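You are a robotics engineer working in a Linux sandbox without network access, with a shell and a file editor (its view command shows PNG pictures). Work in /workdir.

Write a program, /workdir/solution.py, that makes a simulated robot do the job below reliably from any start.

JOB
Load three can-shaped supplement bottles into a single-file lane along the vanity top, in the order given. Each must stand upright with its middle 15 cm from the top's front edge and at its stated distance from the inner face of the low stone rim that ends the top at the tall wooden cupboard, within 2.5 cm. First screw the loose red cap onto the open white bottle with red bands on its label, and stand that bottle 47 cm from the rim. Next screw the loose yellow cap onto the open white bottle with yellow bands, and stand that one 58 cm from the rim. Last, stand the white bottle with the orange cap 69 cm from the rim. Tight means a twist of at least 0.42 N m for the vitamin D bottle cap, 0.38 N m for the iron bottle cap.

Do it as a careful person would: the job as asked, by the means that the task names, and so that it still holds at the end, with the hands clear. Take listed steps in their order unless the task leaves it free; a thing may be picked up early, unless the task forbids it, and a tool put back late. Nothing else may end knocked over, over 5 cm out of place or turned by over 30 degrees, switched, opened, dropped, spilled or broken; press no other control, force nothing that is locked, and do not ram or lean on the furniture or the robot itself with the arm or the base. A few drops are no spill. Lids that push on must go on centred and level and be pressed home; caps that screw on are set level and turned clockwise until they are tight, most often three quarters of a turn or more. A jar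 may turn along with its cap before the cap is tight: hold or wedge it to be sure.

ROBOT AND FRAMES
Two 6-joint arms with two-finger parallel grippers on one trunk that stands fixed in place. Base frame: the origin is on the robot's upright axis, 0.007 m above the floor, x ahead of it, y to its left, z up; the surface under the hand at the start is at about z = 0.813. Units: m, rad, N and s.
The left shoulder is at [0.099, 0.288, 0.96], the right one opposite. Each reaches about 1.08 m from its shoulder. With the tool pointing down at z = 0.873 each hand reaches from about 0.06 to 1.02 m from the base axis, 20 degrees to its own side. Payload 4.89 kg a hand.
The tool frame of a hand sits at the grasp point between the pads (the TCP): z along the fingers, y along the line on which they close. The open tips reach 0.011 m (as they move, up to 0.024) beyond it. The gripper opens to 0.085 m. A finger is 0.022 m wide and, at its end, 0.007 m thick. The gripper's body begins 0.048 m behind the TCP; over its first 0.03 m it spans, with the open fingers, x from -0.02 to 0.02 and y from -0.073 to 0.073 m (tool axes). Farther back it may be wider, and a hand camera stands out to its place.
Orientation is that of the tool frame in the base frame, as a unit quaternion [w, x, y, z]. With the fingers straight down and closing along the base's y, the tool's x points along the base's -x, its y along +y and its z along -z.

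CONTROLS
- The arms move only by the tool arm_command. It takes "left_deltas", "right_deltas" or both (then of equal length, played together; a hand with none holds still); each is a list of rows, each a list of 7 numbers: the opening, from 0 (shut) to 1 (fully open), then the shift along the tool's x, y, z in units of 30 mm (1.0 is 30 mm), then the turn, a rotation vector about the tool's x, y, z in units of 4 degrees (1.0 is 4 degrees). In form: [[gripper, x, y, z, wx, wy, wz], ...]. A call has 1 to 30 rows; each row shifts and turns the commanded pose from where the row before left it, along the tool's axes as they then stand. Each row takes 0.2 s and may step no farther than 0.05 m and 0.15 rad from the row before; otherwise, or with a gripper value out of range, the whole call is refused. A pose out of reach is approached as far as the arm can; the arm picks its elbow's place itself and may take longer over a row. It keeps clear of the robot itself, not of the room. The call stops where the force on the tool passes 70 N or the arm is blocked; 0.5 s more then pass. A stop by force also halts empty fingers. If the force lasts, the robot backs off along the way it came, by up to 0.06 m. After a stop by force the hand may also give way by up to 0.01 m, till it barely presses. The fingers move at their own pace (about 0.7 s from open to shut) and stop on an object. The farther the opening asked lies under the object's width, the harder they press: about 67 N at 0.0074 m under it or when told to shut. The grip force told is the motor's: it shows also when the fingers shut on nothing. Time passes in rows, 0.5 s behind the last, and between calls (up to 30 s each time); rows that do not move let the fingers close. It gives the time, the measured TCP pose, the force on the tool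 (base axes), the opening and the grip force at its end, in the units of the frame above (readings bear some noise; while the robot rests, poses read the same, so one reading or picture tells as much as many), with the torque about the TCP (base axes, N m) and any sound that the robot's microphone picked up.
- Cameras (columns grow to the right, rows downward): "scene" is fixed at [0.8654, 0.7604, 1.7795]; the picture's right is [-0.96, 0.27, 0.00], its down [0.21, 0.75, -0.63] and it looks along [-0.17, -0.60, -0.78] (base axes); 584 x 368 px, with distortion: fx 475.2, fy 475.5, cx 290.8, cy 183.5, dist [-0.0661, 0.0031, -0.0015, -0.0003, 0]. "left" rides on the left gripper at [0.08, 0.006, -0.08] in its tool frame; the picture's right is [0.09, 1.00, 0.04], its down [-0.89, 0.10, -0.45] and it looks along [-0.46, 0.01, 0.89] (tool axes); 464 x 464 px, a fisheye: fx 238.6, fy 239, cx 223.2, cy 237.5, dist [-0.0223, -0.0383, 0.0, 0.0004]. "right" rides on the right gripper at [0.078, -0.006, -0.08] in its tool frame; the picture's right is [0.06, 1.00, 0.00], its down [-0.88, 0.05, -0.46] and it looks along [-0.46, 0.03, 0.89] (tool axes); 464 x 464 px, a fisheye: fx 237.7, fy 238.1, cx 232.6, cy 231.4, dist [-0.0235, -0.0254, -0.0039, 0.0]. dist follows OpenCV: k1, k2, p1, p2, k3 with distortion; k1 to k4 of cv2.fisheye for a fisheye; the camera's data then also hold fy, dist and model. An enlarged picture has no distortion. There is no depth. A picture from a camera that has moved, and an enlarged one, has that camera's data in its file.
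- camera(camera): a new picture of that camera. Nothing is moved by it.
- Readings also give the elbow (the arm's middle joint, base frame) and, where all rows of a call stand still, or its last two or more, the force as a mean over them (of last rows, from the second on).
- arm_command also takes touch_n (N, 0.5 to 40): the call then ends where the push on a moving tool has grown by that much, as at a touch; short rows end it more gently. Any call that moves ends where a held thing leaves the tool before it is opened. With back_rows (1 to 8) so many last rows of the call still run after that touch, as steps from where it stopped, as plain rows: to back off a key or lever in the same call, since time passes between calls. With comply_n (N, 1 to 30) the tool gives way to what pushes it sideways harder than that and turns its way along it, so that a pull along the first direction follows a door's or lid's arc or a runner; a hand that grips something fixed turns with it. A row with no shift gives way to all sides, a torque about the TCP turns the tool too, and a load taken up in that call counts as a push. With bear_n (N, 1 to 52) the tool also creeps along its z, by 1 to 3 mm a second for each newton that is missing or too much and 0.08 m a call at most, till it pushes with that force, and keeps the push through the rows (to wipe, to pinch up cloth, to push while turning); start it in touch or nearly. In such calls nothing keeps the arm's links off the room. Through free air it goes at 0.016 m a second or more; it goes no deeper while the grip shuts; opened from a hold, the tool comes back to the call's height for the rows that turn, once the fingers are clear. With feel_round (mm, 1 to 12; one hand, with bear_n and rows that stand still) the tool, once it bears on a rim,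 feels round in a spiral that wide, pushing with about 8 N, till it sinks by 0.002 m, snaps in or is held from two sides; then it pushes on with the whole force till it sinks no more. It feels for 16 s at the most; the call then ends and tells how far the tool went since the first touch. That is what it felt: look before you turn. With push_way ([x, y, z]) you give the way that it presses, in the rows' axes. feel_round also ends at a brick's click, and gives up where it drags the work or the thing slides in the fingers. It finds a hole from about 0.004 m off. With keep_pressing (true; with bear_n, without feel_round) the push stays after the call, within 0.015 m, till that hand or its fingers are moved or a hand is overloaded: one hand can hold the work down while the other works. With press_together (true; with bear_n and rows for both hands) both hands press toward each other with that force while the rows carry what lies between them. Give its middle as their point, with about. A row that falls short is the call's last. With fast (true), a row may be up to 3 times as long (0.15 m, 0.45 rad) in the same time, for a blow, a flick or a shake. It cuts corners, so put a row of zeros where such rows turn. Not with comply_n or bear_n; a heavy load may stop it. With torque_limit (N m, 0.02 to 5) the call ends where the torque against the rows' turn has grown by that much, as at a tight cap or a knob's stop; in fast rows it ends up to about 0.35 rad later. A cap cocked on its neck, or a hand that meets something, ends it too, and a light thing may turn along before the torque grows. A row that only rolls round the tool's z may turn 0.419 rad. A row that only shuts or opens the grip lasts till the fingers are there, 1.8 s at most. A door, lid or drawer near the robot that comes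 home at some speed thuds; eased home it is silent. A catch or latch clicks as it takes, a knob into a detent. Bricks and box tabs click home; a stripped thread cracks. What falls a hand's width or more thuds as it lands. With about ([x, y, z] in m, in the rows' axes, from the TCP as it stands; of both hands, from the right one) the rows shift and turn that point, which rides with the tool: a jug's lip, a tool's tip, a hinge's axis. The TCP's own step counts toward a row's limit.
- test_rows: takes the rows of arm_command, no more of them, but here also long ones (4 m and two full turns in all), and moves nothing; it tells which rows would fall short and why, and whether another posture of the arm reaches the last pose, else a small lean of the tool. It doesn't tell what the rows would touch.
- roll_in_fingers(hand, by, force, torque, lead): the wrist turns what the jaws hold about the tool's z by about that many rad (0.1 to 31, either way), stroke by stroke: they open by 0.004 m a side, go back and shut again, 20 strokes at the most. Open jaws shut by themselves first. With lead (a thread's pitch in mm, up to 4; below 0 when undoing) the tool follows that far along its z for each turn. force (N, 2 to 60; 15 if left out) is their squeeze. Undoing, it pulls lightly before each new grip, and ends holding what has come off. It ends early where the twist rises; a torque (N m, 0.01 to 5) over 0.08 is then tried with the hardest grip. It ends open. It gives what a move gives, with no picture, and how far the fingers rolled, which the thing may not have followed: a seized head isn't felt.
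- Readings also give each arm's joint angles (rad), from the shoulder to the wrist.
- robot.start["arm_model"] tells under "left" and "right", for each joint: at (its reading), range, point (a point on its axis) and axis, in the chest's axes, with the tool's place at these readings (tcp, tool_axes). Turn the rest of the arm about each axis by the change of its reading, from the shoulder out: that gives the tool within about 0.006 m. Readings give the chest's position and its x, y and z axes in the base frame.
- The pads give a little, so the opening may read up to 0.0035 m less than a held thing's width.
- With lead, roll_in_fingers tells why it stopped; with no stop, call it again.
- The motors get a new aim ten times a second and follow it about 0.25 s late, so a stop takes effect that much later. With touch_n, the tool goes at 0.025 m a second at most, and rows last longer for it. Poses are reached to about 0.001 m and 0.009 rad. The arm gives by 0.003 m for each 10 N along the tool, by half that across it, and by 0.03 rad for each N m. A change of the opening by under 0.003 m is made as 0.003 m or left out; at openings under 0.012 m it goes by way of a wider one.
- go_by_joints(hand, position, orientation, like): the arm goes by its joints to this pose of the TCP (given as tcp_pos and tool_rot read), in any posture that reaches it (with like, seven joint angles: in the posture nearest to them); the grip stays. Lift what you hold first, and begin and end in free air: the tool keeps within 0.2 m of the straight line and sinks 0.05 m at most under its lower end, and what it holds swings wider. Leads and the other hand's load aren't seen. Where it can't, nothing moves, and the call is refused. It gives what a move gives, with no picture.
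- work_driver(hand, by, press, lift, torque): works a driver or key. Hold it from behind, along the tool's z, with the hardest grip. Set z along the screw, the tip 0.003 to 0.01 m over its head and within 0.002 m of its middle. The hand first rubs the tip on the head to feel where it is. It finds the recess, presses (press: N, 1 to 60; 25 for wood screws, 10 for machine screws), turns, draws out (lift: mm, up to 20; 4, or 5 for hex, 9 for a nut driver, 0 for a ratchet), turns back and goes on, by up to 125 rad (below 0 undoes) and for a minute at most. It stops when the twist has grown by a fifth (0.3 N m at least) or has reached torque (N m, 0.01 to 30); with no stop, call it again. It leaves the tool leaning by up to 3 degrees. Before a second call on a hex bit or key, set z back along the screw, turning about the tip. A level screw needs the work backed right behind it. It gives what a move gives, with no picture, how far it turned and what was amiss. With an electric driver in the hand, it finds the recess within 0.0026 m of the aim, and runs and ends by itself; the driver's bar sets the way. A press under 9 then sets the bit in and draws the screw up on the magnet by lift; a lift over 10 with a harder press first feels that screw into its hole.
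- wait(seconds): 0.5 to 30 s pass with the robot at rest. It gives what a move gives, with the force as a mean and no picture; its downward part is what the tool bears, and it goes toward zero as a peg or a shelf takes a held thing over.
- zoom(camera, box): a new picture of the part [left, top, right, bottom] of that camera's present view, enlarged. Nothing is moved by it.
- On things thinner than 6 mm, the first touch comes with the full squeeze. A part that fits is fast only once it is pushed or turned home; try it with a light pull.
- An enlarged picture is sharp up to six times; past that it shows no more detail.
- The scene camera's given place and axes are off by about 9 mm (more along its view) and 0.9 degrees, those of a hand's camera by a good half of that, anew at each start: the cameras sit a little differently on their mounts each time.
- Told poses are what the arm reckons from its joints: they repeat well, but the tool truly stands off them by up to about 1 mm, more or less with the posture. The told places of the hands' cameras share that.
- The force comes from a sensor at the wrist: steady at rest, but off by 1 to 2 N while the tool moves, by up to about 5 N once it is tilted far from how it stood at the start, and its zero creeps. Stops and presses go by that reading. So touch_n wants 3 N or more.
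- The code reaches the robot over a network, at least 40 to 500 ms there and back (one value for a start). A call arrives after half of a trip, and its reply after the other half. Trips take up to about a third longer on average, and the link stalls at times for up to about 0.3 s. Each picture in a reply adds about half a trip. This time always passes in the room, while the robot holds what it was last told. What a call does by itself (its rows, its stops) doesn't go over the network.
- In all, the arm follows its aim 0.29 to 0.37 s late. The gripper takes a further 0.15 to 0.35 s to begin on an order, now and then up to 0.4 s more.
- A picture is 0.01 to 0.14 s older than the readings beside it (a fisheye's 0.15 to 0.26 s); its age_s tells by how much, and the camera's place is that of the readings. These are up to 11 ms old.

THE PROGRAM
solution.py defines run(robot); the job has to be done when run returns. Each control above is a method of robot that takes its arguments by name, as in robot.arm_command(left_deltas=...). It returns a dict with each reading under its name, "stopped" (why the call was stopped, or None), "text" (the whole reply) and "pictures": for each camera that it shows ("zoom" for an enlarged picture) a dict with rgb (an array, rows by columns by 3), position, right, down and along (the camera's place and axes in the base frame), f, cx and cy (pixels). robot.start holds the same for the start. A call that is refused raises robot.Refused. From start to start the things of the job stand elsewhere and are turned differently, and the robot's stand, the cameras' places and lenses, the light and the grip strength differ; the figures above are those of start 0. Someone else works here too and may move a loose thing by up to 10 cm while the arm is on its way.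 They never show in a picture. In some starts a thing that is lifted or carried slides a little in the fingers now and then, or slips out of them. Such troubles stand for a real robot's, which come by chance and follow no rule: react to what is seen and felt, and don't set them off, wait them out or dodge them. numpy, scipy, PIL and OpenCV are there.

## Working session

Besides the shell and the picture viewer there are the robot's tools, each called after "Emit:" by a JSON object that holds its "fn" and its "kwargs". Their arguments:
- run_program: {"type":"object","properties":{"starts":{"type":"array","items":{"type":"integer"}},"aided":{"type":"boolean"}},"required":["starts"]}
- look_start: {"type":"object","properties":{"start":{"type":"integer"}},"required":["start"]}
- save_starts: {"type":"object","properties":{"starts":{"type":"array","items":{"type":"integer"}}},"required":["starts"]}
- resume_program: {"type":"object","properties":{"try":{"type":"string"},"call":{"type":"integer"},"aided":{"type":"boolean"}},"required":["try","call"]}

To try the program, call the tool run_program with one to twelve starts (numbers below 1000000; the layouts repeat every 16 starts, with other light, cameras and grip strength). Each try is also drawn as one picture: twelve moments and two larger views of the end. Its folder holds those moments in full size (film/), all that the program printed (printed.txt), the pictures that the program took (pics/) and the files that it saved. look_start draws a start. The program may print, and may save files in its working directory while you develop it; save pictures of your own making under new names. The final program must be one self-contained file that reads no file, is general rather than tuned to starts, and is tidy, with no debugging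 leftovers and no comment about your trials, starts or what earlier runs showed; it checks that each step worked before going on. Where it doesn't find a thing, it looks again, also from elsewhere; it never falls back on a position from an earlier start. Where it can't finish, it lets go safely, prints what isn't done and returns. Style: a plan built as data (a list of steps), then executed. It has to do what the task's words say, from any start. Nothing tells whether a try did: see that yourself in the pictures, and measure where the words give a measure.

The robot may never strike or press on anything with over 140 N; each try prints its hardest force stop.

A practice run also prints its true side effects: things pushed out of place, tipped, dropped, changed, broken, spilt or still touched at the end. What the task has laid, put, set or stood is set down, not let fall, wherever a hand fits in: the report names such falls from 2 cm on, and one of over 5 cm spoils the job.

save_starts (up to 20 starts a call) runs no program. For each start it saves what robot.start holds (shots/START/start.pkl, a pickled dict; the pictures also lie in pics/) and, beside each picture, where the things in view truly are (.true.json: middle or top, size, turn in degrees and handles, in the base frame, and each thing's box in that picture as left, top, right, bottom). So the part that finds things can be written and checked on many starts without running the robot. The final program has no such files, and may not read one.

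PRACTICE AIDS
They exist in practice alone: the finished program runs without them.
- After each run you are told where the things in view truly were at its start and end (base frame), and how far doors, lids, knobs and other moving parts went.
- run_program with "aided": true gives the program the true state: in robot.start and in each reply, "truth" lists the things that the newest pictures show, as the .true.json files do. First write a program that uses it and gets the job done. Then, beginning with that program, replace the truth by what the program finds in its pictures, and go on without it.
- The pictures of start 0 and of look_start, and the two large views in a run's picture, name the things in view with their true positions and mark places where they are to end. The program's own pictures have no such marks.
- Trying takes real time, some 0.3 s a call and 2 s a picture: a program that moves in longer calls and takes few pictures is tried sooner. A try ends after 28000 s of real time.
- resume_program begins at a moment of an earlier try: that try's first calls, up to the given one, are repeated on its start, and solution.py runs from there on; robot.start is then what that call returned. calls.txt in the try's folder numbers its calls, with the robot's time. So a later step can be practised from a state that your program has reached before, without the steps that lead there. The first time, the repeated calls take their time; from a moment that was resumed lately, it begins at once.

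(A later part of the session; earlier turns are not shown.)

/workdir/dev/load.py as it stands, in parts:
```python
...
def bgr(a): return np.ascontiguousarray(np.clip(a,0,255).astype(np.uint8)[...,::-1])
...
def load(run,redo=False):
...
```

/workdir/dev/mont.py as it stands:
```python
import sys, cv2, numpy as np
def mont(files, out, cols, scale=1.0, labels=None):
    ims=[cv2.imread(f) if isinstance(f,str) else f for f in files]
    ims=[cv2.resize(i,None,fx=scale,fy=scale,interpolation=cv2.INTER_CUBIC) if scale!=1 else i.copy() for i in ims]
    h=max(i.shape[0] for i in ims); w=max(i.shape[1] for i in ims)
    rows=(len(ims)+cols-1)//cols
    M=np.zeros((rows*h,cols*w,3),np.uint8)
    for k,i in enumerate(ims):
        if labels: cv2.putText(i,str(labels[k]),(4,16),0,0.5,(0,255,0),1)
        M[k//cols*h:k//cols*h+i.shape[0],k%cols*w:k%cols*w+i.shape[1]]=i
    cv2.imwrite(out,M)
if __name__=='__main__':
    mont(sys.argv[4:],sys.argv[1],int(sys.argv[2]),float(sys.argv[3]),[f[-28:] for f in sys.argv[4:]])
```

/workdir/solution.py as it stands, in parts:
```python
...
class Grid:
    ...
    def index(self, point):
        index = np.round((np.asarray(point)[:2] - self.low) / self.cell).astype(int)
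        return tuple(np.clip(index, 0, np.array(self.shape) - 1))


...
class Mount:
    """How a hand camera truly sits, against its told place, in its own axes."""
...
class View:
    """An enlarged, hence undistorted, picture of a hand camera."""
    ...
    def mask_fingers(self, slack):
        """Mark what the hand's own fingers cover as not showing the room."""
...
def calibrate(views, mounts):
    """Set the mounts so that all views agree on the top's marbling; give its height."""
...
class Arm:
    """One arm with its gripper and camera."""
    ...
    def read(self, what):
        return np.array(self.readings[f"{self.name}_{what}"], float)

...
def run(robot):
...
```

```bash
cd /workdir && cat parts/40_find.py parts/50_arm.py && cat dev/load.py dev/survey.py; cat /tmp/t.py
```

```text
# ---------------------------------------------------------------- finding things

CAP_LEVELS = np.arange(0.009, 0.019, 0.003)
BOTTLE_LEVELS = np.arange(0.066, 0.106, 0.003)
DISC_RADII = np.arange(0.016, 0.0275, 0.0015)


@dataclass
class Thing:
    """A loose "cap", an "open" bottle or a "closed" one, by the circle at its top."""
    kind: str
    colour: str
    top: np.ndarray
    radius: float
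    score: float = 0.0

    @property
    def girth(self):
        """Radius of the widest part."""
        return self.radius + {"cap": 0.0, "open": 0.0055, "closed": 0.0025}[self.kind]


def slopes(view, grid, z):
    """Brightness slopes along x and y at level z, about 1 at any plain edge."""
    flat, seen = view.flatten(view.soft, grid, z)
    along_x, along_y = cv2.Sobel(flat, -1, 0, 1) / 8, cv2.Sobel(flat, -1, 1, 0) / 8
    weight = seen / np.sqrt(cv2.blur(along_x ** 2 + along_y ** 2, (5, 5)) + 2.0)
    return along_x * weight, along_y * weight, seen.astype(np.float32)


def relief(views, grid, top):
    """Points above the top on which several views agree: the outlines of what stands there."""
    levels = top + np.arange(0, 0.17, 0.004)
    pixels = np.stack(np.meshgrid(*[np.arange(0, n, 2) for n in views[0].clear.shape[::-1]]), -1)
    drifts = [(view.on_level(pixels, view.eye[2] - 1) - view.eye)[..., :2] for view in views]
    drifts = [np.float32(drift[..., ::-1] / grid.cell) for drift in drifts]
    best = np.zeros((len(views),) + pixels.shape[:2], np.float32)
    chosen = np.zeros(best.shape, int)
    for number, z in enumerate(levels):
        fields = [slopes(view, grid, z) for view in views]
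        all_x, all_y, count = map(sum, zip(*fields))
        others = np.maximum(count - 1, 3)
        for k, (view, (own_x, own_y, _)) in enumerate(zip(views, fields)):
            accord = cv2.blur((own_x * (all_x - own_x) + own_y * (all_y - own_y)) / others, (5, 5))
            below = np.float32((view.eye[:2] - grid.low)[::-1] / grid.cell)
            accord = cv2.remap(accord, below + drifts[k] * np.float32(view.eye[2] - z), None,
                               cv2.INTER_LINEAR)
            chosen[k][accord > best[k]] = number
            np.maximum(best[k], accord, out=best[k])
    votes = np.zeros(grid.shape + levels.shape, np.uint8)
    for view, accord, number in zip(views, best, chosen):
        sure = (accord > 0.25) & (number > 1)
        points = view.on_level(pixels[sure], levels[number[sure], None])
        own = np.zeros_like(votes)
        own[grid.index(points) + (number[sure],)] = 1
        votes += ndimage.maximum_filter(own, (2, 2, 2))
    labels, _ = ndimage.label(votes >= 3, np.ones((3, 3, 3)))
    weight = np.bincount(labels.ravel(), np.maximum(votes.ravel(), 2) - 2.0)
    cells = np.argwhere((weight >= 130)[labels] & (labels > 0))
    return np.column_stack([grid.place(cells[:, :2]), levels[cells[:, 2]]])


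def find_discs(views, grid, levels, radii, least):
    """Level circles that are darker inside than out: (score, centre, radius), best first."""
    reach = int(max(radii) / grid.cell) + 3
    offsets = np.mgrid[-reach:reach + 1, -reach:reach + 1].astype(np.float32)
    distance = np.hypot(*offsets) + 1e-6
    best, where = np.zeros(grid.shape, np.float32), np.zeros(grid.shape + (2,))
    for z in levels:
        all_x, all_y, count = map(sum, zip(*[slopes(view, grid, z) for view in views]))
        count = np.maximum(count, min(len(views), 4))
        for radius in radii:
            ring = np.exp(-(distance - radius / grid.cell) ** 2 / 0.8)
            outward = ring / ring.sum() * offsets / distance
            score = (cv2.filter2D(all_x / count, -1, outward[0])
                     + cv2.filter2D(all_y / count, -1, outward[1]))
            where[score > best] = z, radius
            best = np.maximum(best, score)
    peaks = np.argwhere((best == ndimage.maximum_filter(best, 2 * reach)) & (best > least))
    discs = [(float(best[i, j]), at_height(grid.place([i, j]), where[i, j, 0]), where[i, j, 1])
             for i, j in peaks]
    return sorted(discs, key=lambda disc: -disc[0])


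def warmth(tints):
    """How vivid colours between red and yellow are, and their hue from 0 (red) to 1 (yellow)."""
    red, green, blue = np.moveaxis(tints, -1, 0)
    return (red - blue) / np.maximum(red, 0.15), (green - blue) / np.maximum(red - blue, 1e-3)


def lid_tint(views, centre, radius):
    """The colour inside a disc, from the views with the least glare on it."""
    points = centre + 0.55 * radius * heading(np.linspace(0, 2 * np.pi, 12, endpoint=False))
    samples = [view.sample(view.tint, points) for view in views]
    tints = sorted((np.median(tint, axis=0) for tint, seen in samples if seen.all()), key=min)
    return np.median(tints[:len(tints) // 2 + 1], axis=0) if tints else np.ones(3)


def wall_tints(views, centre, radius, heights):
    """Colours of an upright cylinder at these heights, from the views that see its side."""
    tints = [np.empty((0, len(heights), 3))]
    for view in views:
        toward = view.eye - centre
        if norm(toward[:2]) > 0.35 * toward[2]:
            ring = at_height(centre, 0) + radius * heading(bearing(toward) + np.linspace(-.6, .6, 9))
            tint, seen = view.sample(view.tint, ring[:, None] + heights[:, None] * UP)
            tints.append(tint[seen.all(1)])
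    return np.vstack(tints)


# ---------------------------------------------------------------- the arms

FOOT = np.array([0.06, -0.42, 0.96])
UPPER_ARM, FOREARM, WRIST_SIDE, WRIST_LINK, HAND_LENGTH = 0.425, 0.392, 0.134, 0.1, 0.242
JOINT_LOW = np.array([-2.8, -1.5, 0.25, -1.05, -2.85, -2.97])
JOINT_HIGH = np.array([2.8, 1.85, 2.7, 4.65, 2.85, 2.97])
WIDE_OPEN = 0.085
WIDE_WINDOW = (-0.75, -1.15, 0.75, 0.35)
FINGER_BALLS, HAND_BALLS = 12, 29


def tip_reach(width):
    """How far the finger tips stand beyond the TCP at this opening."""
    return float(np.sqrt(0.057 ** 2 - (width / 2 - 0.006) ** 2) - 0.0328)


def hand_balls(width):
    """Balls (x, y, z, radius) that enclose the hand, in tool axes, fingers first."""
    tip, half = tip_reach(width), width / 2
    balls = [(x, side * (half + 0.007), tip - back, 0.009)
             for side in (-1, 1) for x in (-0.004, 0.004) for back in (0.008, 0.02, 0.032)]
    for side in (-1, 1):
        balls += [(0, side * (half + 0.015), tip - 0.053, 0.02),
                  (0, side * (0.037 + 0.45 * half), tip - 0.075, 0.021),
                  (0, side * 0.051, tip - 0.097, 0.021)]
    balls += [(0, -0.014, -0.072, 0.027), (0, 0.014, -0.072, 0.027), (-0.04, 0, -0.094, 0.019),
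              (-0.04, 0, -0.11, 0.019), (0.083, 0, -0.098, 0.021), (0.055, 0, -0.112, 0.014)]
    return np.array(balls + [(0, 0, -back, 0.043) for back in (0.12, 0.14, 0.165, 0.19, 0.215)])


def placed(balls, position, axes):
    return np.column_stack([position + balls[:, :3] @ axes.T, balls[:, 3]])


class Chain:
    """Kinematics of one arm; the left is the mirror image of the right."""

    def __init__(self, name):
        self.side = 1 if name == "right" else -1
        self.mirror = np.eye(3) if name == "right" else MIRROR

    def _frames(self, joints):
        base, shoulder, elbow, wrist, swivel, roll = joints
        out, across = heading(base), heading(base + np.pi / 2)
        pitch = shoulder + elbow - wrist
        at_elbow = FOOT + UPPER_ARM * (out * np.sin(shoulder) + UP * np.cos(shoulder))
        at_wrist = at_elbow + FOREARM * (out * np.sin(shoulder + elbow)
                                         + UP * np.cos(shoulder + elbow))
        link = out * np.cos(pitch) - UP * np.sin(pitch)
        z = np.cross(across, link) * np.sin(swivel) + across * np.cos(swivel)
        x = -link * np.cos(roll) - np.cross(z, link) * np.sin(roll)
        tcp = at_wrist + WRIST_SIDE * across + WRIST_LINK * link + HAND_LENGTH * z
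        return across, link, at_elbow, at_wrist, tcp, np.stack([x, np.cross(z, x), z], 1)

    def pose(self, joints):
        tcp, axes = self._frames(joints)[-2:]
        return self.mirror @ tcp, self.mirror @ axes @ self.mirror

    def solve(self, position, axes, flipped=False):
        """Joint angles for a pose, elbow up and well inside the limits, or None."""
        x, _, z = (self.mirror @ axes @ self.mirror).T
        centre = self.mirror @ position - HAND_LENGTH * z - FOOT
        if norm(centre[:2]) < 0.2:
            return None
        base = bearing(centre) - np.arcsin(WRIST_SIDE / norm(centre[:2]))
        out, across = heading(base), heading(base + np.pi / 2)
        sign = -1 if flipped else 1
        swivel = sign * np.arccos(np.clip(z @ across, -1, 1))
        pitch = np.arctan2(-sign * (z @ out), -sign * z[2])
        link = out * np.cos(pitch) - UP * np.sin(pitch)
        wrist = centre - WRIST_LINK * link
        ahead, above = wrist @ out, wrist[2]
        bend = (ahead ** 2 + above ** 2 - UPPER_ARM ** 2 - FOREARM ** 2) / (2 * UPPER_ARM * FOREARM)
        if abs(bend) > 1 or abs(swivel) < 0.3:
            return None
        elbow = np.arccos(bend)
        shoulder = (np.arctan2(ahead, above)
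                    - np.arctan2(FOREARM * np.sin(elbow), UPPER_ARM + FOREARM * bend))
        joints = np.array([base, shoulder, elbow, wrap(shoulder + elbow - pitch - 1.8) + 1.8,
                           swivel, np.arctan2(-x @ np.cross(z, link), -x @ link)])
        return joints if np.all((joints > JOINT_LOW) & (joints < JOINT_HIGH)) else None

    def yaw(self, joints):
        """The unwrapped yaw of a hand that points straight down."""
        return self.side * (joints[0] - joints[5])

    def balls(self, joints, width):
        """Balls that enclose hand and arm, in the base frame, the hand's first."""
        across, link, at_elbow, at_wrist, tcp, axes = self._frames(joints)
        knuckle = at_wrist + WRIST_SIDE * across
        tubes = ((tcp - 0.24 * axes[:, 2], tcp - 0.265 * axes[:, 2], 0.047, 2),
                 (knuckle - 0.022 * link, knuckle + 0.06 * link, 0.047, 4),
                 (at_wrist - 0.022 * across, at_wrist + 0.09 * across, 0.047, 5),
                 (at_wrist, at_elbow, 0.048, 12),
                 (at_elbow, at_elbow + 0.16 * across, 0.068, 4),
                 (at_elbow + 0.138 * across, FOOT + 0.138 * across, 0.065, 9))
        balls = [placed(hand_balls(width), tcp, axes)]
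        balls += [np.column_stack([np.linspace(start, end, count), np.full(count, radius)])
                  for start, end, radius, count in tubes]
        return np.vstack(balls) * np.append(np.diag(self.mirror), 1)


def between(start, end, step, turn):
    """Evenly spaced poses after start, up to and including end."""
    (from_place, from_axes), (to_place, to_axes) = start, end
    vector = spin_between(from_axes, to_axes)
    count = int(np.ceil(max(norm(to_place - from_place) / step, norm(vector) / turn, 1e-9)))
    return [(from_place + (to_place - from_place) * part, from_axes @ spin(vector * part))
            for part in np.arange(1, count + 1) / count]


class Arm:
    """One arm with its gripper and camera."""

    def __init__(self, robot, name, readings):
        self.robot, self.name, self.readings = robot, name, readings
        self.chain, self.mount = Chain(name), Mount()
        self.fisheye = robot.start["pictures"][name]
        self.lens_place = self.axes.T @ (self.fisheye["position"] - self.position)
        self.lens_axes = self.axes.T @ View(self.fisheye, self.mount).told_axes
        self.width = WIDE_OPEN

    def read(self, what):
        return np.array(self.readings[f"{self.name}_{what}"], float)

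    @property
    def position(self):
        return self.read("tcp_pos")

    @property
    def axes(self):
        return Rotation.from_quat(np.roll(self.read("tool_rot"), -1)).as_matrix()

    @property
    def joints(self):
        return np.delete(self.read("joint angles"), 2)

    @property
    def opening(self):
        return float(self.read("opening"))

    @property
    def balls(self):
        return self.chain.balls(self.joints, self.opening)

    def _note(self, reply):
        self.readings.update(reply)
        return reply["stopped"]

    def row(self, shift=(0, 0, 0), turn=(0, 0, 0)):
        row = np.r_[self.width / WIDE_OPEN, np.divide(shift, 0.03), np.degrees(turn) / 4]
        return row.tolist()

    def play(self, rows, **options):
        """Run rows; give the reason if they were stopped."""
        for first in range(0, len(rows), 30):
            deltas = {f"{self.name}_deltas": rows[first:first + 30]}
            stopped = self._note(self.robot.arm_command(**deltas, **options))
            if stopped:
                return stopped
        return None

    def rest(self, seconds=0.5):
        self._note(self.robot.wait(seconds=seconds))

    def follow(self, poses, speed=0.2, **options):
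        """Move in straight lines through the poses; give the reason for a stop."""
        rows, last = [], (self.position, self.axes)
        for pose in poses:
            for place, axes in between(last, pose, 0.2 * speed, 0.13):
                rows.append(self.row(last[1].T @ (place - last[0]), spin_between(last[1], axes)))
                last = place, axes
        return self.play(rows + [self.row()] * 2, **options)

    def glide(self, position, axes=None, speed=0.2, **options):
        """Move in a straight line through free air."""
        stopped = self.follow([(position, self.axes if axes is None else axes)], speed, **options)
        if stopped or norm(self.position - position) > 0.01:
            raise Setback(f"the {self.name} hand was held up: {stopped or 'it fell short'}")

    def touch(self, position, force=4.0, speed=0.01):
        """Creep toward a position; tell whether something was met on the way."""
        return bool(self.follow([(position, self.axes)], speed, touch_n=force))

    def swing(self, joints):
        """Go to a posture by the joints."""
        position, axes = self.chain.pose(joints)
        stopped = self._note(self.robot.go_by_joints(
            hand=self.name, position=position.tolist(), like=np.insert(joints, 2, 0).tolist(),
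            orientation=np.roll(Rotation.from_matrix(axes).as_quat(), 1).tolist()))
        if stopped:
            raise Setback(f"the {self.name} arm was held up: {stopped}")
        self.rest()

    def jaws(self, width):
        self.width = float(np.clip(width, 0, WIDE_OPEN))
        self.play([self.row()] * 3)

    def look(self, window=WIDE_WINDOW):
        """A view of a window (left, top, right, bottom), given as slopes off the camera's axis."""
        lens = self.fisheye
        corners = np.array([[[x, y] for y in window[1::2] for x in window[0::2]]], float)
        matrix = np.array([[lens["f"], 0, lens["cx"]], [0, lens["fy"], lens["cy"]], [0, 0, 1]])
        x, y = cv2.fisheye.distortPoints(corners, matrix, np.array(lens["dist"], float))[0].T
        box = np.round([max(x[0], x[2]), max(y[0], y[1]), min(x[1], x[3]), min(y[2], y[3])])
        reply = self.robot.zoom(camera=self.name, box=box.astype(int).tolist())
        self._note(reply)
        view = View(reply["pictures"]["zoom"], self.mount, (self.position, self.axes, self.opening))
        view.mask_fingers(0.002 if self.mount.shift.any() else 0.012)
        return view

    def look_at(self, point, radius):
        """A view enlarged round a point, out to about that radius."""
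        ahead = self.axes.T @ (point - self.position) - self.lens_place
        x, y, z = self.lens_axes.T @ ahead
        half = float(np.clip(radius * norm(ahead) / z ** 2, 0.17, 0.75))
        x, y = np.clip([x / z, y / z], half - 1.2, 1.2 - half)
        return self.look((x - half, y - half, x + half, y + half))

import glob,pickle,time,sys
sys.path.insert(0,'/workdir/dev')
from mont import mont
exec(''.join(open(f).read() for f in sorted(glob.glob('/workdir/parts/*.py'))))
def old(run):
    M={'left':Mount(),'right':Mount()}; V=[]
    for f in sorted(glob.glob(f'/workdir/runs/{run}/p0*.pkl')):
        v=View(pickle.load(open(f,'rb')),M['left' if 'left' in f else 'right']); v.clear[415:]=0; V.append(v)
    return V,M,pickle.load(open(f'/workdir/runs/{run}/truth.pkl','rb'))
def bgr(a): return np.ascontiguousarray(np.clip(a,0,255).astype(np.uint8)[...,::-1])
np.set_printoptions(suppress=True,linewidth=200)
import os
def load(run,redo=False):
    out,T=pickle.load(open(f'/workdir/runs/{run}/survey.pkl','rb')); M={'left':Mount(),'right':Mount()}; V=[]
    for h,p,c in out: v=View(p,M[h]); v.clear=c; V.append(v)
    f=f'/workdir/runs/{run}/cal.pkl'
    if redo or not os.path.exists(f):
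        z=calibrate(V[:35],list(M.values())); pickle.dump((z,[(m.shift,m.turn) for m in M.values()]),open(f,'wb'))
    z,ms=pickle.load(open(f,'rb'))
    for m,(a,b) in zip(M.values(),ms): m.shift,m.turn=a,b
    st=pickle.load(open('/workdir/shots/%s/start.pkl'%run.split('start')[1],'rb'))
    class R: start=st
    A={h:Arm(R,h,dict(st)) for h in M}
    for v,(h,_,_) in zip(V,out):
        ax=v.told_axes@A[h].lens_axes.T; v.hand=(v.told_eye-ax@A[h].lens_place,ax,.085); v.mask_fingers(.003)
    return V,z,T
SURVEY = {
    "left": ((0.54, 0.13, 0, 10), (0.54, 0.28, 0, 0), (0.54, 0.43, 0, 5), (0.54, 0.58, -20, 0),
             (0.70, 0.50, 10, 0), (0.70, 0.35, 20, 5), (0.70, 0.20, 0, 0), (0.70, 0.06, -15, 15),
             (0.62, 0.40, -75, 15), (0.68, 0.55, -120, 0), (0.70, 0.42, -150, 10),
             (0.70, 0.26, -150, 0), (0.70, 0.10, -140, 0), (0.76, 0.0, -170, -25),
             (0.76, 0.16, -160, -25), (0.88, 0.30, -150, -22), (0.88, 0.16, -150, -25),
             (0.86, 0.04, -170, -25)),
    "right": ((0.54, -0.26, 0, 0), (0.54, -0.14, 0, 10), (0.54, -0.02, 10, 0),
              (0.70, -0.02, 10, 10), (0.70, -0.14, 0, 0), (0.72, -0.26, 10, 15),
              (0.62, -0.28, -85, 20), (0.70, -0.05, -80, 20), (0.58, -0.28, 80, -15),
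              (0.72, -0.26, 90, -25), (0.70, -0.04, 145, 0), (0.70, -0.20, 155, 5),
              (0.78, -0.26, 155, -25), (0.78, -0.10, 170, -25), (0.85, -0.03, 175, -28),
              (0.88, -0.14, 165, -26), (0.88, -0.25, 150, -22)),
}
exec(open('/workdir/dev/load.py').read())
ims=[];rim=[]
for s in(5,32,2,14,9):
    V,z0,T=load(f'009_start{s}'); t=time.time(); rim+=[bgr(v.rgb) for v in V[35:37]]; V=V[:35]
    g=Grid([.42,-.55],[1.2,.75],.0025)
    P=relief(V,g,z0); P=P[np.argsort(P[:,2])]; print(s,z0,len(P),time.time()-t)
    F=[v.flatten(v.rgb,g,z0) for v in V]; im=bgr(0.5*sum(f*m[...,None] for f,m in F)/np.maximum(1,sum(m*1 for f,m in F))[...,None])
    im[g.index(P)]=cv2.applyColorMap(np.clip((P[:,2:]-z0)/.15*255,0,255).astype(np.uint8),cv2.COLORMAP_TURBO)[:,0]; ims.append(im)
    for L in(CAP_LEVELS,BOTTLE_LEVELS):
        for sc,c,r in find_discs(V,g,z0+L,DISC_RADII,.35)[:5 if L[0]>.05 else 3]:
            n=[k for k,t in T.items() if 'centre' in t and apart(t['centre'],c)<.01][:1]
            lt=lid_tint(V,c,r); H=c[2]-z0; w=np.median(wall_tints(V,c,r+.0055,z0+H*np.array([.45,.5,.55,.6,.65,.72])),axis=0)
            print('  %.2f'%sc,np.round(c-[0,0,z0],3),round(r,4),n,np.round([lt[0],*warmth(lt)],2),*([np.round(warmth(w)[0],2),np.round(warmth(w)[1][2],2),np.round(w[-1],2)] if H>.05 else []))
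mont(ims,'/workdir/view/a.png',3,1.2); mont(rim,'/workdir/view/b.png',5,.7)
```

```bash
cd /workdir && python - <<'E'
s=open('dev/load.py').read()
i=s.index('def load(')
s=s[:i]+'''def load(run,redo=False):
    out,T=pickle.load(open(f'/workdir/runs/{run}/survey.pkl','rb')); M={'left':Mount(),'right':Mount()}; V=[]
    for h,p,c in out: v=View(p,M[h]); v.clear=c; V.append(v)
    st=pickle.load(open('/workdir/shots/%s/start.pkl'%run.split('start')[1],'rb'))
    class R: start=st
    A={h:Arm(R,h,dict(st)) for h in M}
    for v,(h,_,_) in zip(V,out):
        ax=v.told_axes@A[h].lens_axes.T; v.hand=(v.told_eye-ax@A[h].lens_place,ax,.085)
    f=f'/workdir/runs/{run}/cal.pkl'
    if redo or not os.path.exists(f):
        z=calibrate(V[:35],list(M.values())); pickle.dump((z,[(m.shift,m.turn) for m in M.values()]),open(f,'wb'))
    z,ms=pickle.load(open(f,'rb'))
    for m,(a,b) in zip(M.values(),ms): m.shift,m.turn=a,b
    for v in V: v.mask_fingers(.003)
    return V,z,T
'''
open('dev/load.py','w').write(s)
E
cat solution.py | tail -60; python /tmp/t.py
```

```text
        position, axes = self.chain.pose(joints)
        stopped = self._note(self.robot.go_by_joints(
            hand=self.name, position=position.tolist(), like=np.insert(joints, 2, 0).tolist(),
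            orientation=np.roll(Rotation.from_matrix(axes).as_quat(), 1).tolist()))
        if stopped:
            raise Setback(f"the {self.name} arm was held up: {stopped}")
        self.rest()

    def jaws(self, width):
        self.width = float(np.clip(width, 0, WIDE_OPEN))
        self.play([self.row()] * 3)

    def look(self, window=WIDE_WINDOW):
        """A view of a window (left, top, right, bottom), given as slopes off the camera's axis."""
        lens = self.fisheye
        corners = np.array([[[x, y] for y in window[1::2] for x in window[0::2]]], float)
        matrix = np.array([[lens["f"], 0, lens["cx"]], [0, lens["fy"], lens["cy"]], [0, 0, 1]])
        x, y = cv2.fisheye.distortPoints(corners, matrix, np.array(lens["dist"], float))[0].T
        box = np.round([max(x[0], x[2]), max(y[0], y[1]), min(x[1], x[3]), min(y[2], y[3])])
        reply = self.robot.zoom(camera=self.name, box=box.astype(int).tolist())
        self._note(reply)
        view = View(reply["pictures"]["zoom"], self.mount, (self.position, self.axes, self.opening))
        view.mask_fingers(0.002 if self.mount.shift.any() else 0.012)
        return view

    def look_at(self, point, radius):
        """A view enlarged round a point, out to about that radius."""
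        ahead = self.axes.T @ (point - self.position) - self.lens_place
        x, y, z = self.lens_axes.T @ ahead
        half = float(np.clip(radius * norm(ahead) / z ** 2, 0.17, 0.75))
        x, y = np.clip([x / z, y / z], half - 1.2, 1.2 - half)
        return self.look((x - half, y - half, x + half, y + half))

SURVEY = {
    "left": ((0.54, 0.13, 0, 10), (0.54, 0.28, 0, 0), (0.54, 0.43, 0, 5), (0.54, 0.58, -20, 0),
             (0.70, 0.50, 10, 0), (0.70, 0.35, 20, 5), (0.70, 0.20, 0, 0), (0.70, 0.06, -15, 15),
             (0.62, 0.40, -75, 15), (0.68, 0.55, -120, 0), (0.70, 0.42, -150, 10),
             (0.70, 0.26, -150, 0), (0.70, 0.10, -140, 0), (0.76, 0.0, -170, -25),
             (0.76, 0.16, -160, -25), (0.88, 0.30, -150, -22), (0.88, 0.16, -150, -25),
             (0.86, 0.04, -170, -25)),
    "right": ((0.54, -0.26, 0, 0), (0.54, -0.14, 0, 10), (0.54, -0.02, 10, 0),
              (0.70, -0.02, 10, 10), (0.70, -0.14, 0, 0), (0.72, -0.26, 10, 15),
              (0.62, -0.28, -85, 20), (0.70, -0.05, -80, 20), (0.58, -0.28, 80, -15),
              (0.72, -0.26, 90, -25), (0.70, -0.04, 145, 0), (0.70, -0.20, 155, 5),
              (0.78, -0.26, 155, -25), (0.78, -0.10, 170, -25), (0.85, -0.03, 175, -28),
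              (0.88, -0.14, 165, -26), (0.88, -0.25, 150, -22)),
}
import pickle
def run(robot):
    rd=dict(robot.start); A={h:Arm(robot,h,rd) for h in('left','right')}; out=[]; T={t['name']:t for t in rd.get('truth',[])}
    for h,o in(('left','right'),('right','left')):
        A[o].swing(A[o].chain.solve(np.array([0.38,0.55 if o=='left' else -0.4,1.15]),downward()))
        for x,y,yaw,lean in SURVEY[h]:
            A[h].glide(np.array([x,y,1.1]),downward(rad(yaw),rad(lean))); A[h].rest()
            v=A[h].look(); out.append((h,rd['pictures']['zoom'],v.clear))
            T.update({t['name']:t for t in rd.get('truth',[])})
    for p in((0.80,-0.30,1.16),(0.80,-0.22,1.06),(0.66,-0.26,1.11)):
        A[h].glide(np.array(p),pointing(rad(-80),rad(48))); A[h].rest()
        v=A[h].look((-.6,-1.2,.6,0)); out.append((h,rd['pictures']['zoom'],v.clear))
    pickle.dump((out,T),open('survey.pkl','wb'))
5 0.8192151855822161 109989 6.1899120807647705
  1.05 [0.698 0.08  0.009] 0.025 ['iron bottle cap'] [ 0.81  0.53 -0.11]
  1.01 [0.69  0.205 0.009] 0.0265 ['vitamin D bottle cap'] [1.   0.84 0.83]
  0.91 [1.07  0.392 0.009] 0.025 [] [  0.34  -0.15 -44.42]
  1.25 [0.57  0.032 0.087] 0.0175 ['vitamin D bottle'] [0.39 0.1  0.59] [0.15 0.29 0.51 0.69 0.52 0.03] 0.74 [1.   0.99 0.97]
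  1.25 [0.57  0.12  0.078] 0.016 ['iron bottle'] [0.34 0.12 0.36] [ 0.09  0.17  0.5   0.53  0.1  -0.02] 0.15 [1.   0.99 1.02]
  0.95 [ 0.923 -0.12   0.072] 0.0235 ['vitamin C bottle'] [1.   0.59 0.78] [0.16 0.12 0.11 0.15 0.2  0.36] 0.78 [0.98 0.86 0.63]
  0.71 [ 0.492 -0.318  0.099] 0.016 ['cough syrup cap'] [  0.17  -0.12 -21.84] [0.43 0.35 0.19 0.16 0.16 0.17] 0.37 [0.24 0.22 0.2 ]
  0.66 [ 0.542 -0.37   0.105] 0.022 ['antacid flip lid'] [   0.41   -0.6  -484.01] [-0.03 -0.03 -0.05 -0.05 -0.05 -0.07] -50.1 [1.   1.   1.07]
32 0.8129133856522631 112212 5.304681777954102
  1.06 [0.732 0.142 0.009] 0.025 ['iron bottle cap'] [0.83 0.6  0.05]
  1.04 [0.73  0.272 0.009] 0.0265 ['vitamin D bottle cap'] [0.97 0.84 0.87]
  0.71 [0.525 0.565 0.009] 0.016 [] [1.01 0.03 0.75]
  1.25 [0.67  0.345 0.078] 0.016 ['iron bottle'] [0.34 0.14 0.31] [ 0.09  0.21  0.48  0.37  0.04 -0.07] 0.2 [1.   1.   1.07]
  1.08 [0.532 0.365 0.087] 0.0175 ['vitamin D bottle'] [0.34 0.14 0.59] [-0.02  0.22  0.38  0.48  0.27 -0.07] 0.78 [0.99 1.   1.06]
  1.06 [ 0.995 -0.028  0.072] 0.0235 ['vitamin C bottle'] [1.09 0.7  0.67] [0.14 0.11 0.11 0.14 0.25 0.41] 0.6 [0.98 0.76 0.57]
  0.78 [ 0.65  -0.32   0.105] 0.022 ['antacid flip lid'] [   0.38   -0.54 -411.37] [ 0.   -0.02  0.01 -0.01 -0.02 -0.05] -0.59 [0.95 0.93 0.99]
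  0.61 [ 0.82  -0.46   0.066] 0.022 [] [0.96 0.06 0.56] [0.05 0.05 0.06 0.06 0.06 0.06] 0.41 [0.96 0.93 0.91]
2 0.8166473612701166 90891 5.264281988143921
  1.03 [0.748 0.015 0.009] 0.025 ['iron bottle cap'] [ 0.76  0.43 -0.21]
  1.00 [1.145 0.295 0.009] 0.025 [] [  0.3   -0.17 -37.84]
  0.84 [0.975 0.338 0.009] 0.022 [] [0.64 0.07 0.76]
  1.23 [0.62  0.142 0.087] 0.0175 ['vitamin D bottle'] [ 0.33  0.01 -0.48] [ 0.    0.11  0.56  0.6   0.34 -0.07] 0.76 [1.11 1.13 1.19]
  1.18 [0.585 0.005 0.078] 0.016 ['iron bottle'] [0.31 0.06 0.11] [ 0.02  0.09  0.3   0.32  0.05 -0.06] 0.0 [1.07 1.09 1.13]
  0.92 [ 0.965 -0.213  0.072] 0.025 ['vitamin C bottle'] [1.22 0.58 0.58] [0.14 0.13 0.08 0.11 0.21 0.29] 0.72 [1.08 0.9  0.76]
  0.74 [ 0.562 -0.425  0.105] 0.0235 ['antacid flip lid'] [   0.42   -0.54 -453.41] [0.04 0.04 0.03 0.03 0.13 0.03] 0.2 [0.73 0.69 0.71]
  0.66 [ 0.515 -0.378  0.096] 0.016 ['cough syrup cap'] [  0.21  -0.1  -18.08] [0.33 0.2  0.12 0.1  0.08 0.06] 0.48 [0.23 0.22 0.22]
14 0.8234734734915372 104515 5.246840715408325
  1.10 [0.742 0.202 0.009] 0.025 ['iron bottle cap'] [0.69 0.5  0.07]
  1.01 [0.718 0.318 0.009] 0.0265 ['vitamin D bottle cap'] [0.9  0.71 0.89]
  0.75 [0.902 0.097 0.009] 0.0175 ['dosing cup'] [0.86 0.01 0.34]
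  1.20 [0.568 0.482 0.084] 0.0175 ['vitamin D bottle'] [0.25 0.07 0.57] [-0.03  0.08  0.46  0.64  0.37 -0.03] 0.86 [0.96 0.98 0.99]
  1.14 [ 0.575 -0.053  0.078] 0.016 ['iron bottle'] [0.29 0.05 0.35] [-0.01  0.12  0.39  0.4   0.08 -0.07] 0.18 [0.97 0.98 1.03]
  1.08 [0.988 0.017 0.072] 0.0235 ['vitamin C bottle'] [1.   0.66 0.69] [0.09 0.06 0.05 0.09 0.15 0.23] 0.79 [0.94 0.84 0.72]
  0.71 [ 0.655 -0.265  0.105] 0.022 ['antacid flip lid'] [   0.35   -0.63 -397.75] [ 0.11  0.09  0.08  0.04  0.08 -0.03] 0.55 [0.77 0.76 0.79]
  0.68 [ 0.597 -0.22   0.066] 0.0235 ['cough syrup cap'] [0.19 0.03 0.05] [-0.16 -0.18 -0.19 -0.22 -0.24 -0.19] -113.95 [0.37 0.33 0.44]
9 0.8162398555060992 111276 5.464189529418945
  1.05 [0.722 0.037 0.009] 0.025 ['iron bottle cap'] [0.78 0.52 0.06]
  1.00 [1.128 0.31  0.009] 0.025 [] [  0.34  -0.12 -36.95]
  0.95 [0.728 0.142 0.009] 0.0265 ['vitamin D bottle cap'] [0.96 0.7  0.91]
  1.27 [0.602 0.24  0.078] 0.016 ['iron bottle'] [0.33 0.06 0.41] [-0.    0.19  0.47  0.47  0.05 -0.09] 0.17 [1.02 1.05 1.11]
  1.19 [0.6   0.33  0.087] 0.0175 ['vitamin D bottle'] [0.37 0.07 0.63] [-0.    0.28  0.62  0.61  0.2  -0.09] 0.84 [1.02 1.05 1.11]
  0.94 [ 0.925 -0.202  0.072] 0.0235 ['vitamin C bottle'] [1.06 0.56 0.71] [0.11 0.11 0.06 0.14 0.23 0.4 ] 0.82 [0.96 0.8  0.57]
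  0.86 [ 0.492 -0.353  0.096] 0.016 ['cough syrup cap'] [  0.18  -0.11 -23.27] [0.43 0.28 0.18 0.16 0.15 0.13] 0.57 [0.24 0.22 0.21]
  0.80 [ 0.532 -0.405  0.105] 0.022 ['antacid flip lid'] [   0.39   -0.55 -405.27] [-0.05 -0.06 -0.06 -0.07 -0.07 -0.06] -35.65 [0.95 0.97 1.01]
```

View /workdir/view/a.png

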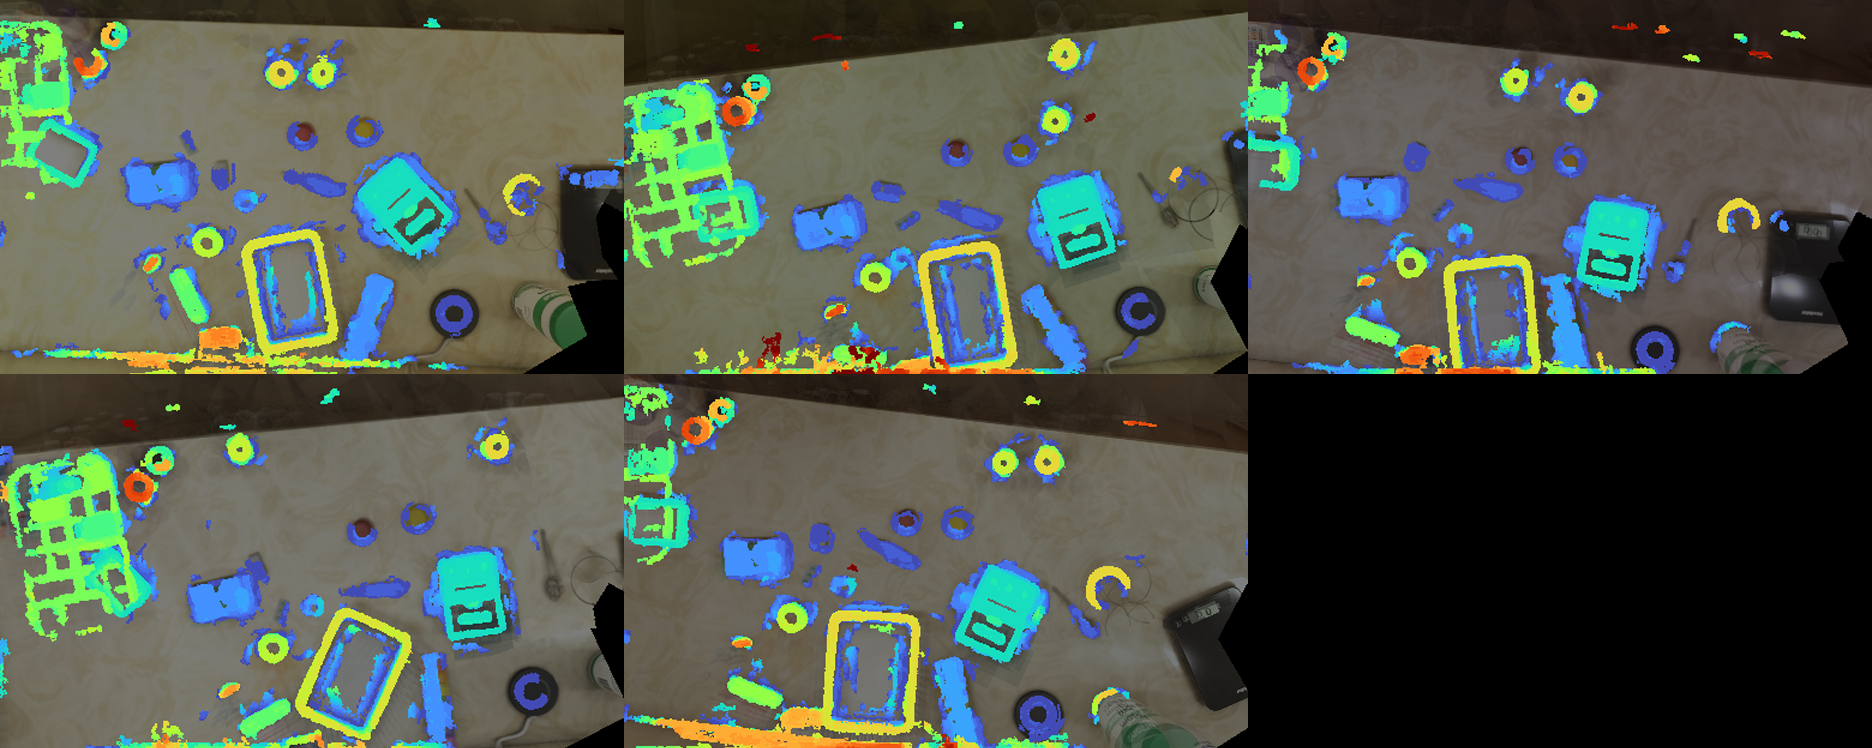

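View /workdir/view/b.png

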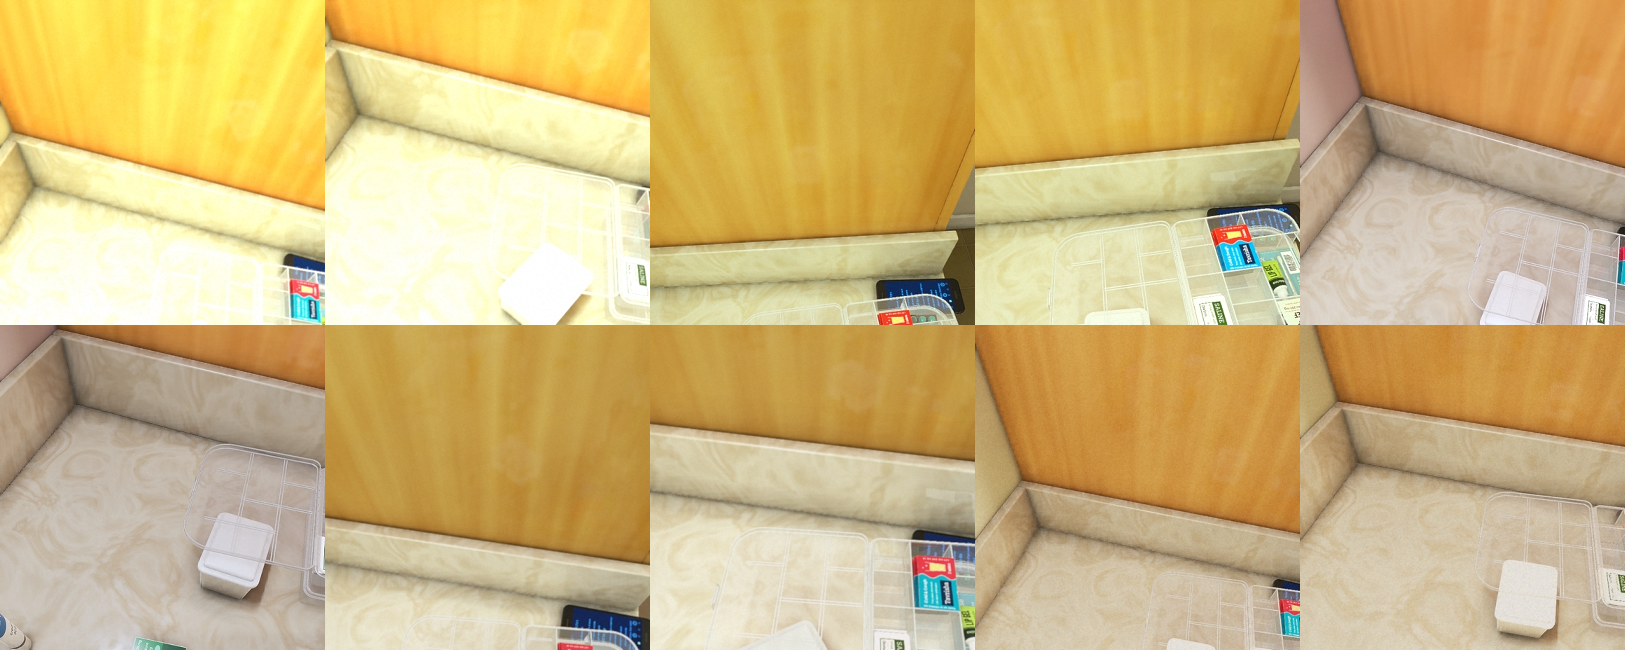

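```bash
cd /workdir && ls runs/004_start1 runs/002_start1 runs/005_start1| head -70; cat dev/mont.py; cat > /tmp/t.py <<'E'
exec(open('/workdir/dev/load.py').read())
fs=sorted(glob.glob('/workdir/runs/004_start1/p*.pkl'))
ims=[bgr(pickle.load(open(f,'rb'))['rgb']) for f in fs]
print(len(ims))
mont(ims[:15],'/workdir/view/a.png',5,.75,[os.path.basename(f) for f in fs[:15]])
E
python /tmp/t.py
```

```text
runs/002_start1:
calls.txt
film
film.png
p000_zscene.pkl
p001_zscene.pkl
p002_zscene.pkl
p003_zscene.pkl
p004_zscene.pkl
p005_left.pkl
p006_zleft.pkl
p007_left.pkl
p008_zleft.pkl
p009_left.pkl
p010_zleft.pkl
p011_right.pkl
p012_right.pkl
p013_right.pkl
p014_right.pkl
p015_scene.pkl
pics
printed.txt
solution.py

runs/004_start1:
calls.txt
film
film.png
p000_zright.pkl
p001_zright.pkl
p002_zleft.pkl
p003_zright.pkl
p004_zright.pkl
p005_zscene.pkl
p006_zright.pkl
p007_zright.pkl
p008_zright.pkl
p009_zright.pkl
p010_zright.pkl
p011_zright.pkl
p012_zright.pkl
pics
printed.txt
solution.py

runs/005_start1:
calls.txt
film
film.png
p000_zright.pkl
p001_zright.pkl
p002_zright.pkl
p003_zright.pkl
pics
printed.txt
solution.py
import sys, cv2, numpy as np
def mont(files, out, cols, scale=1.0, labels=None):
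    ims=[cv2.imread(f) if isinstance(f,str) else f for f in files]
    ims=[cv2.resize(i,None,fx=scale,fy=scale,interpolation=cv2.INTER_CUBIC) if scale!=1 else i.copy() for i in ims]
    h=max(i.shape[0] for i in ims); w=max(i.shape[1] for i in ims)
    rows=(len(ims)+cols-1)//cols
    M=np.zeros((rows*h,cols*w,3),np.uint8)
    for k,i in enumerate(ims):
        if labels: cv2.putText(i,str(labels[k]),(4,16),0,0.5,(0,255,0),1)
        M[k//cols*h:k//cols*h+i.shape[0],k%cols*w:k%cols*w+i.shape[1]]=i
    cv2.imwrite(out,M)
if __name__=='__main__':
    mont(sys.argv[4:],sys.argv[1],int(sys.argv[2]),float(sys.argv[3]),[f[-28:] for f in sys.argv[4:]])
13
```

View /workdir/view/a.png

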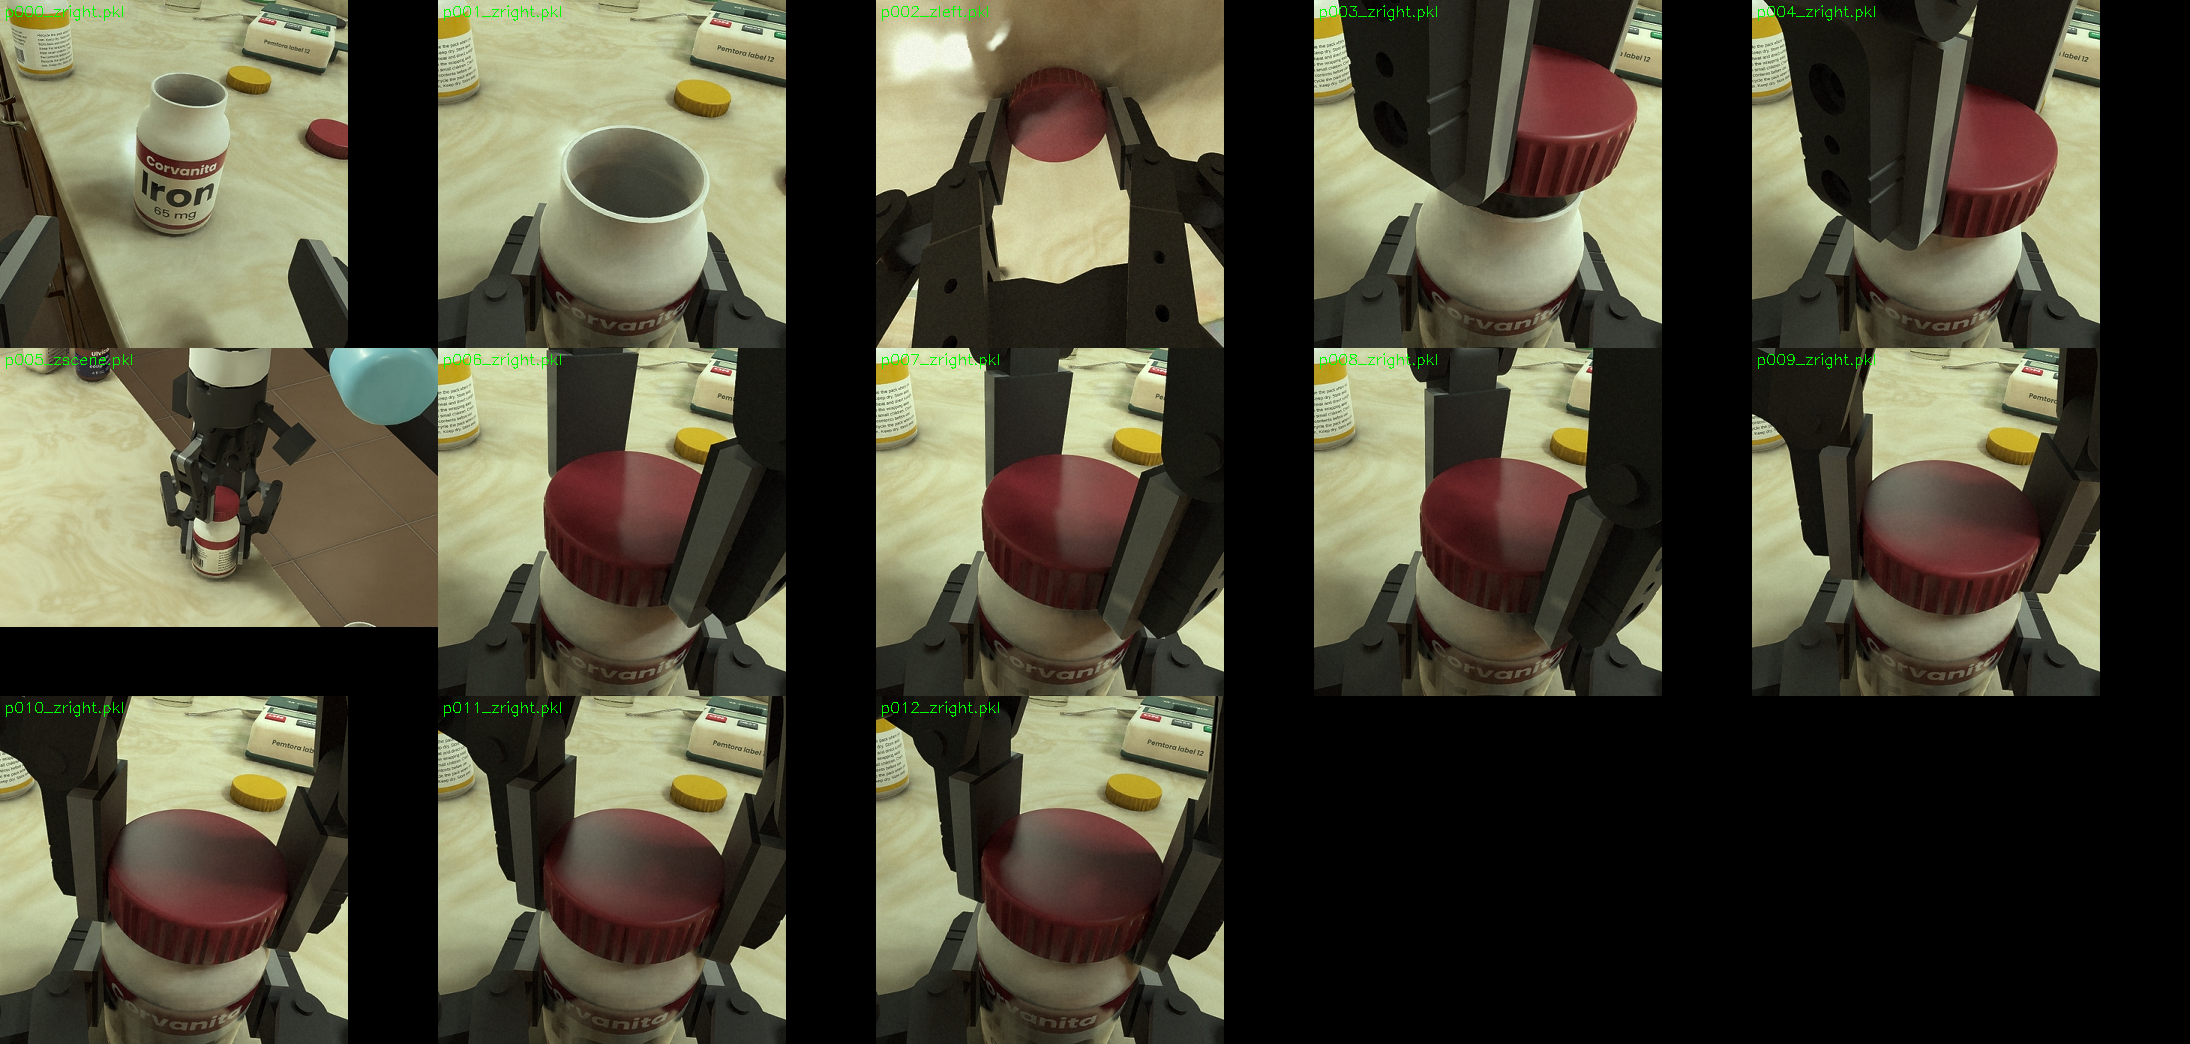

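```bash
cd /workdir && cat > /tmp/t.py <<'E'
exec(open('/workdir/dev/load.py').read())
fs=[f for f in sorted(glob.glob('/workdir/runs/002_start1/p*.pkl')) if 'zleft' in f]
ims=[bgr(pickle.load(open(f,'rb'))['rgb']) for f in fs]
mont(ims,'/workdir/view/b.png',3,1,[os.path.basename(f) for f in fs])
E
python /tmp/t.py
```

```text
(no output)
```

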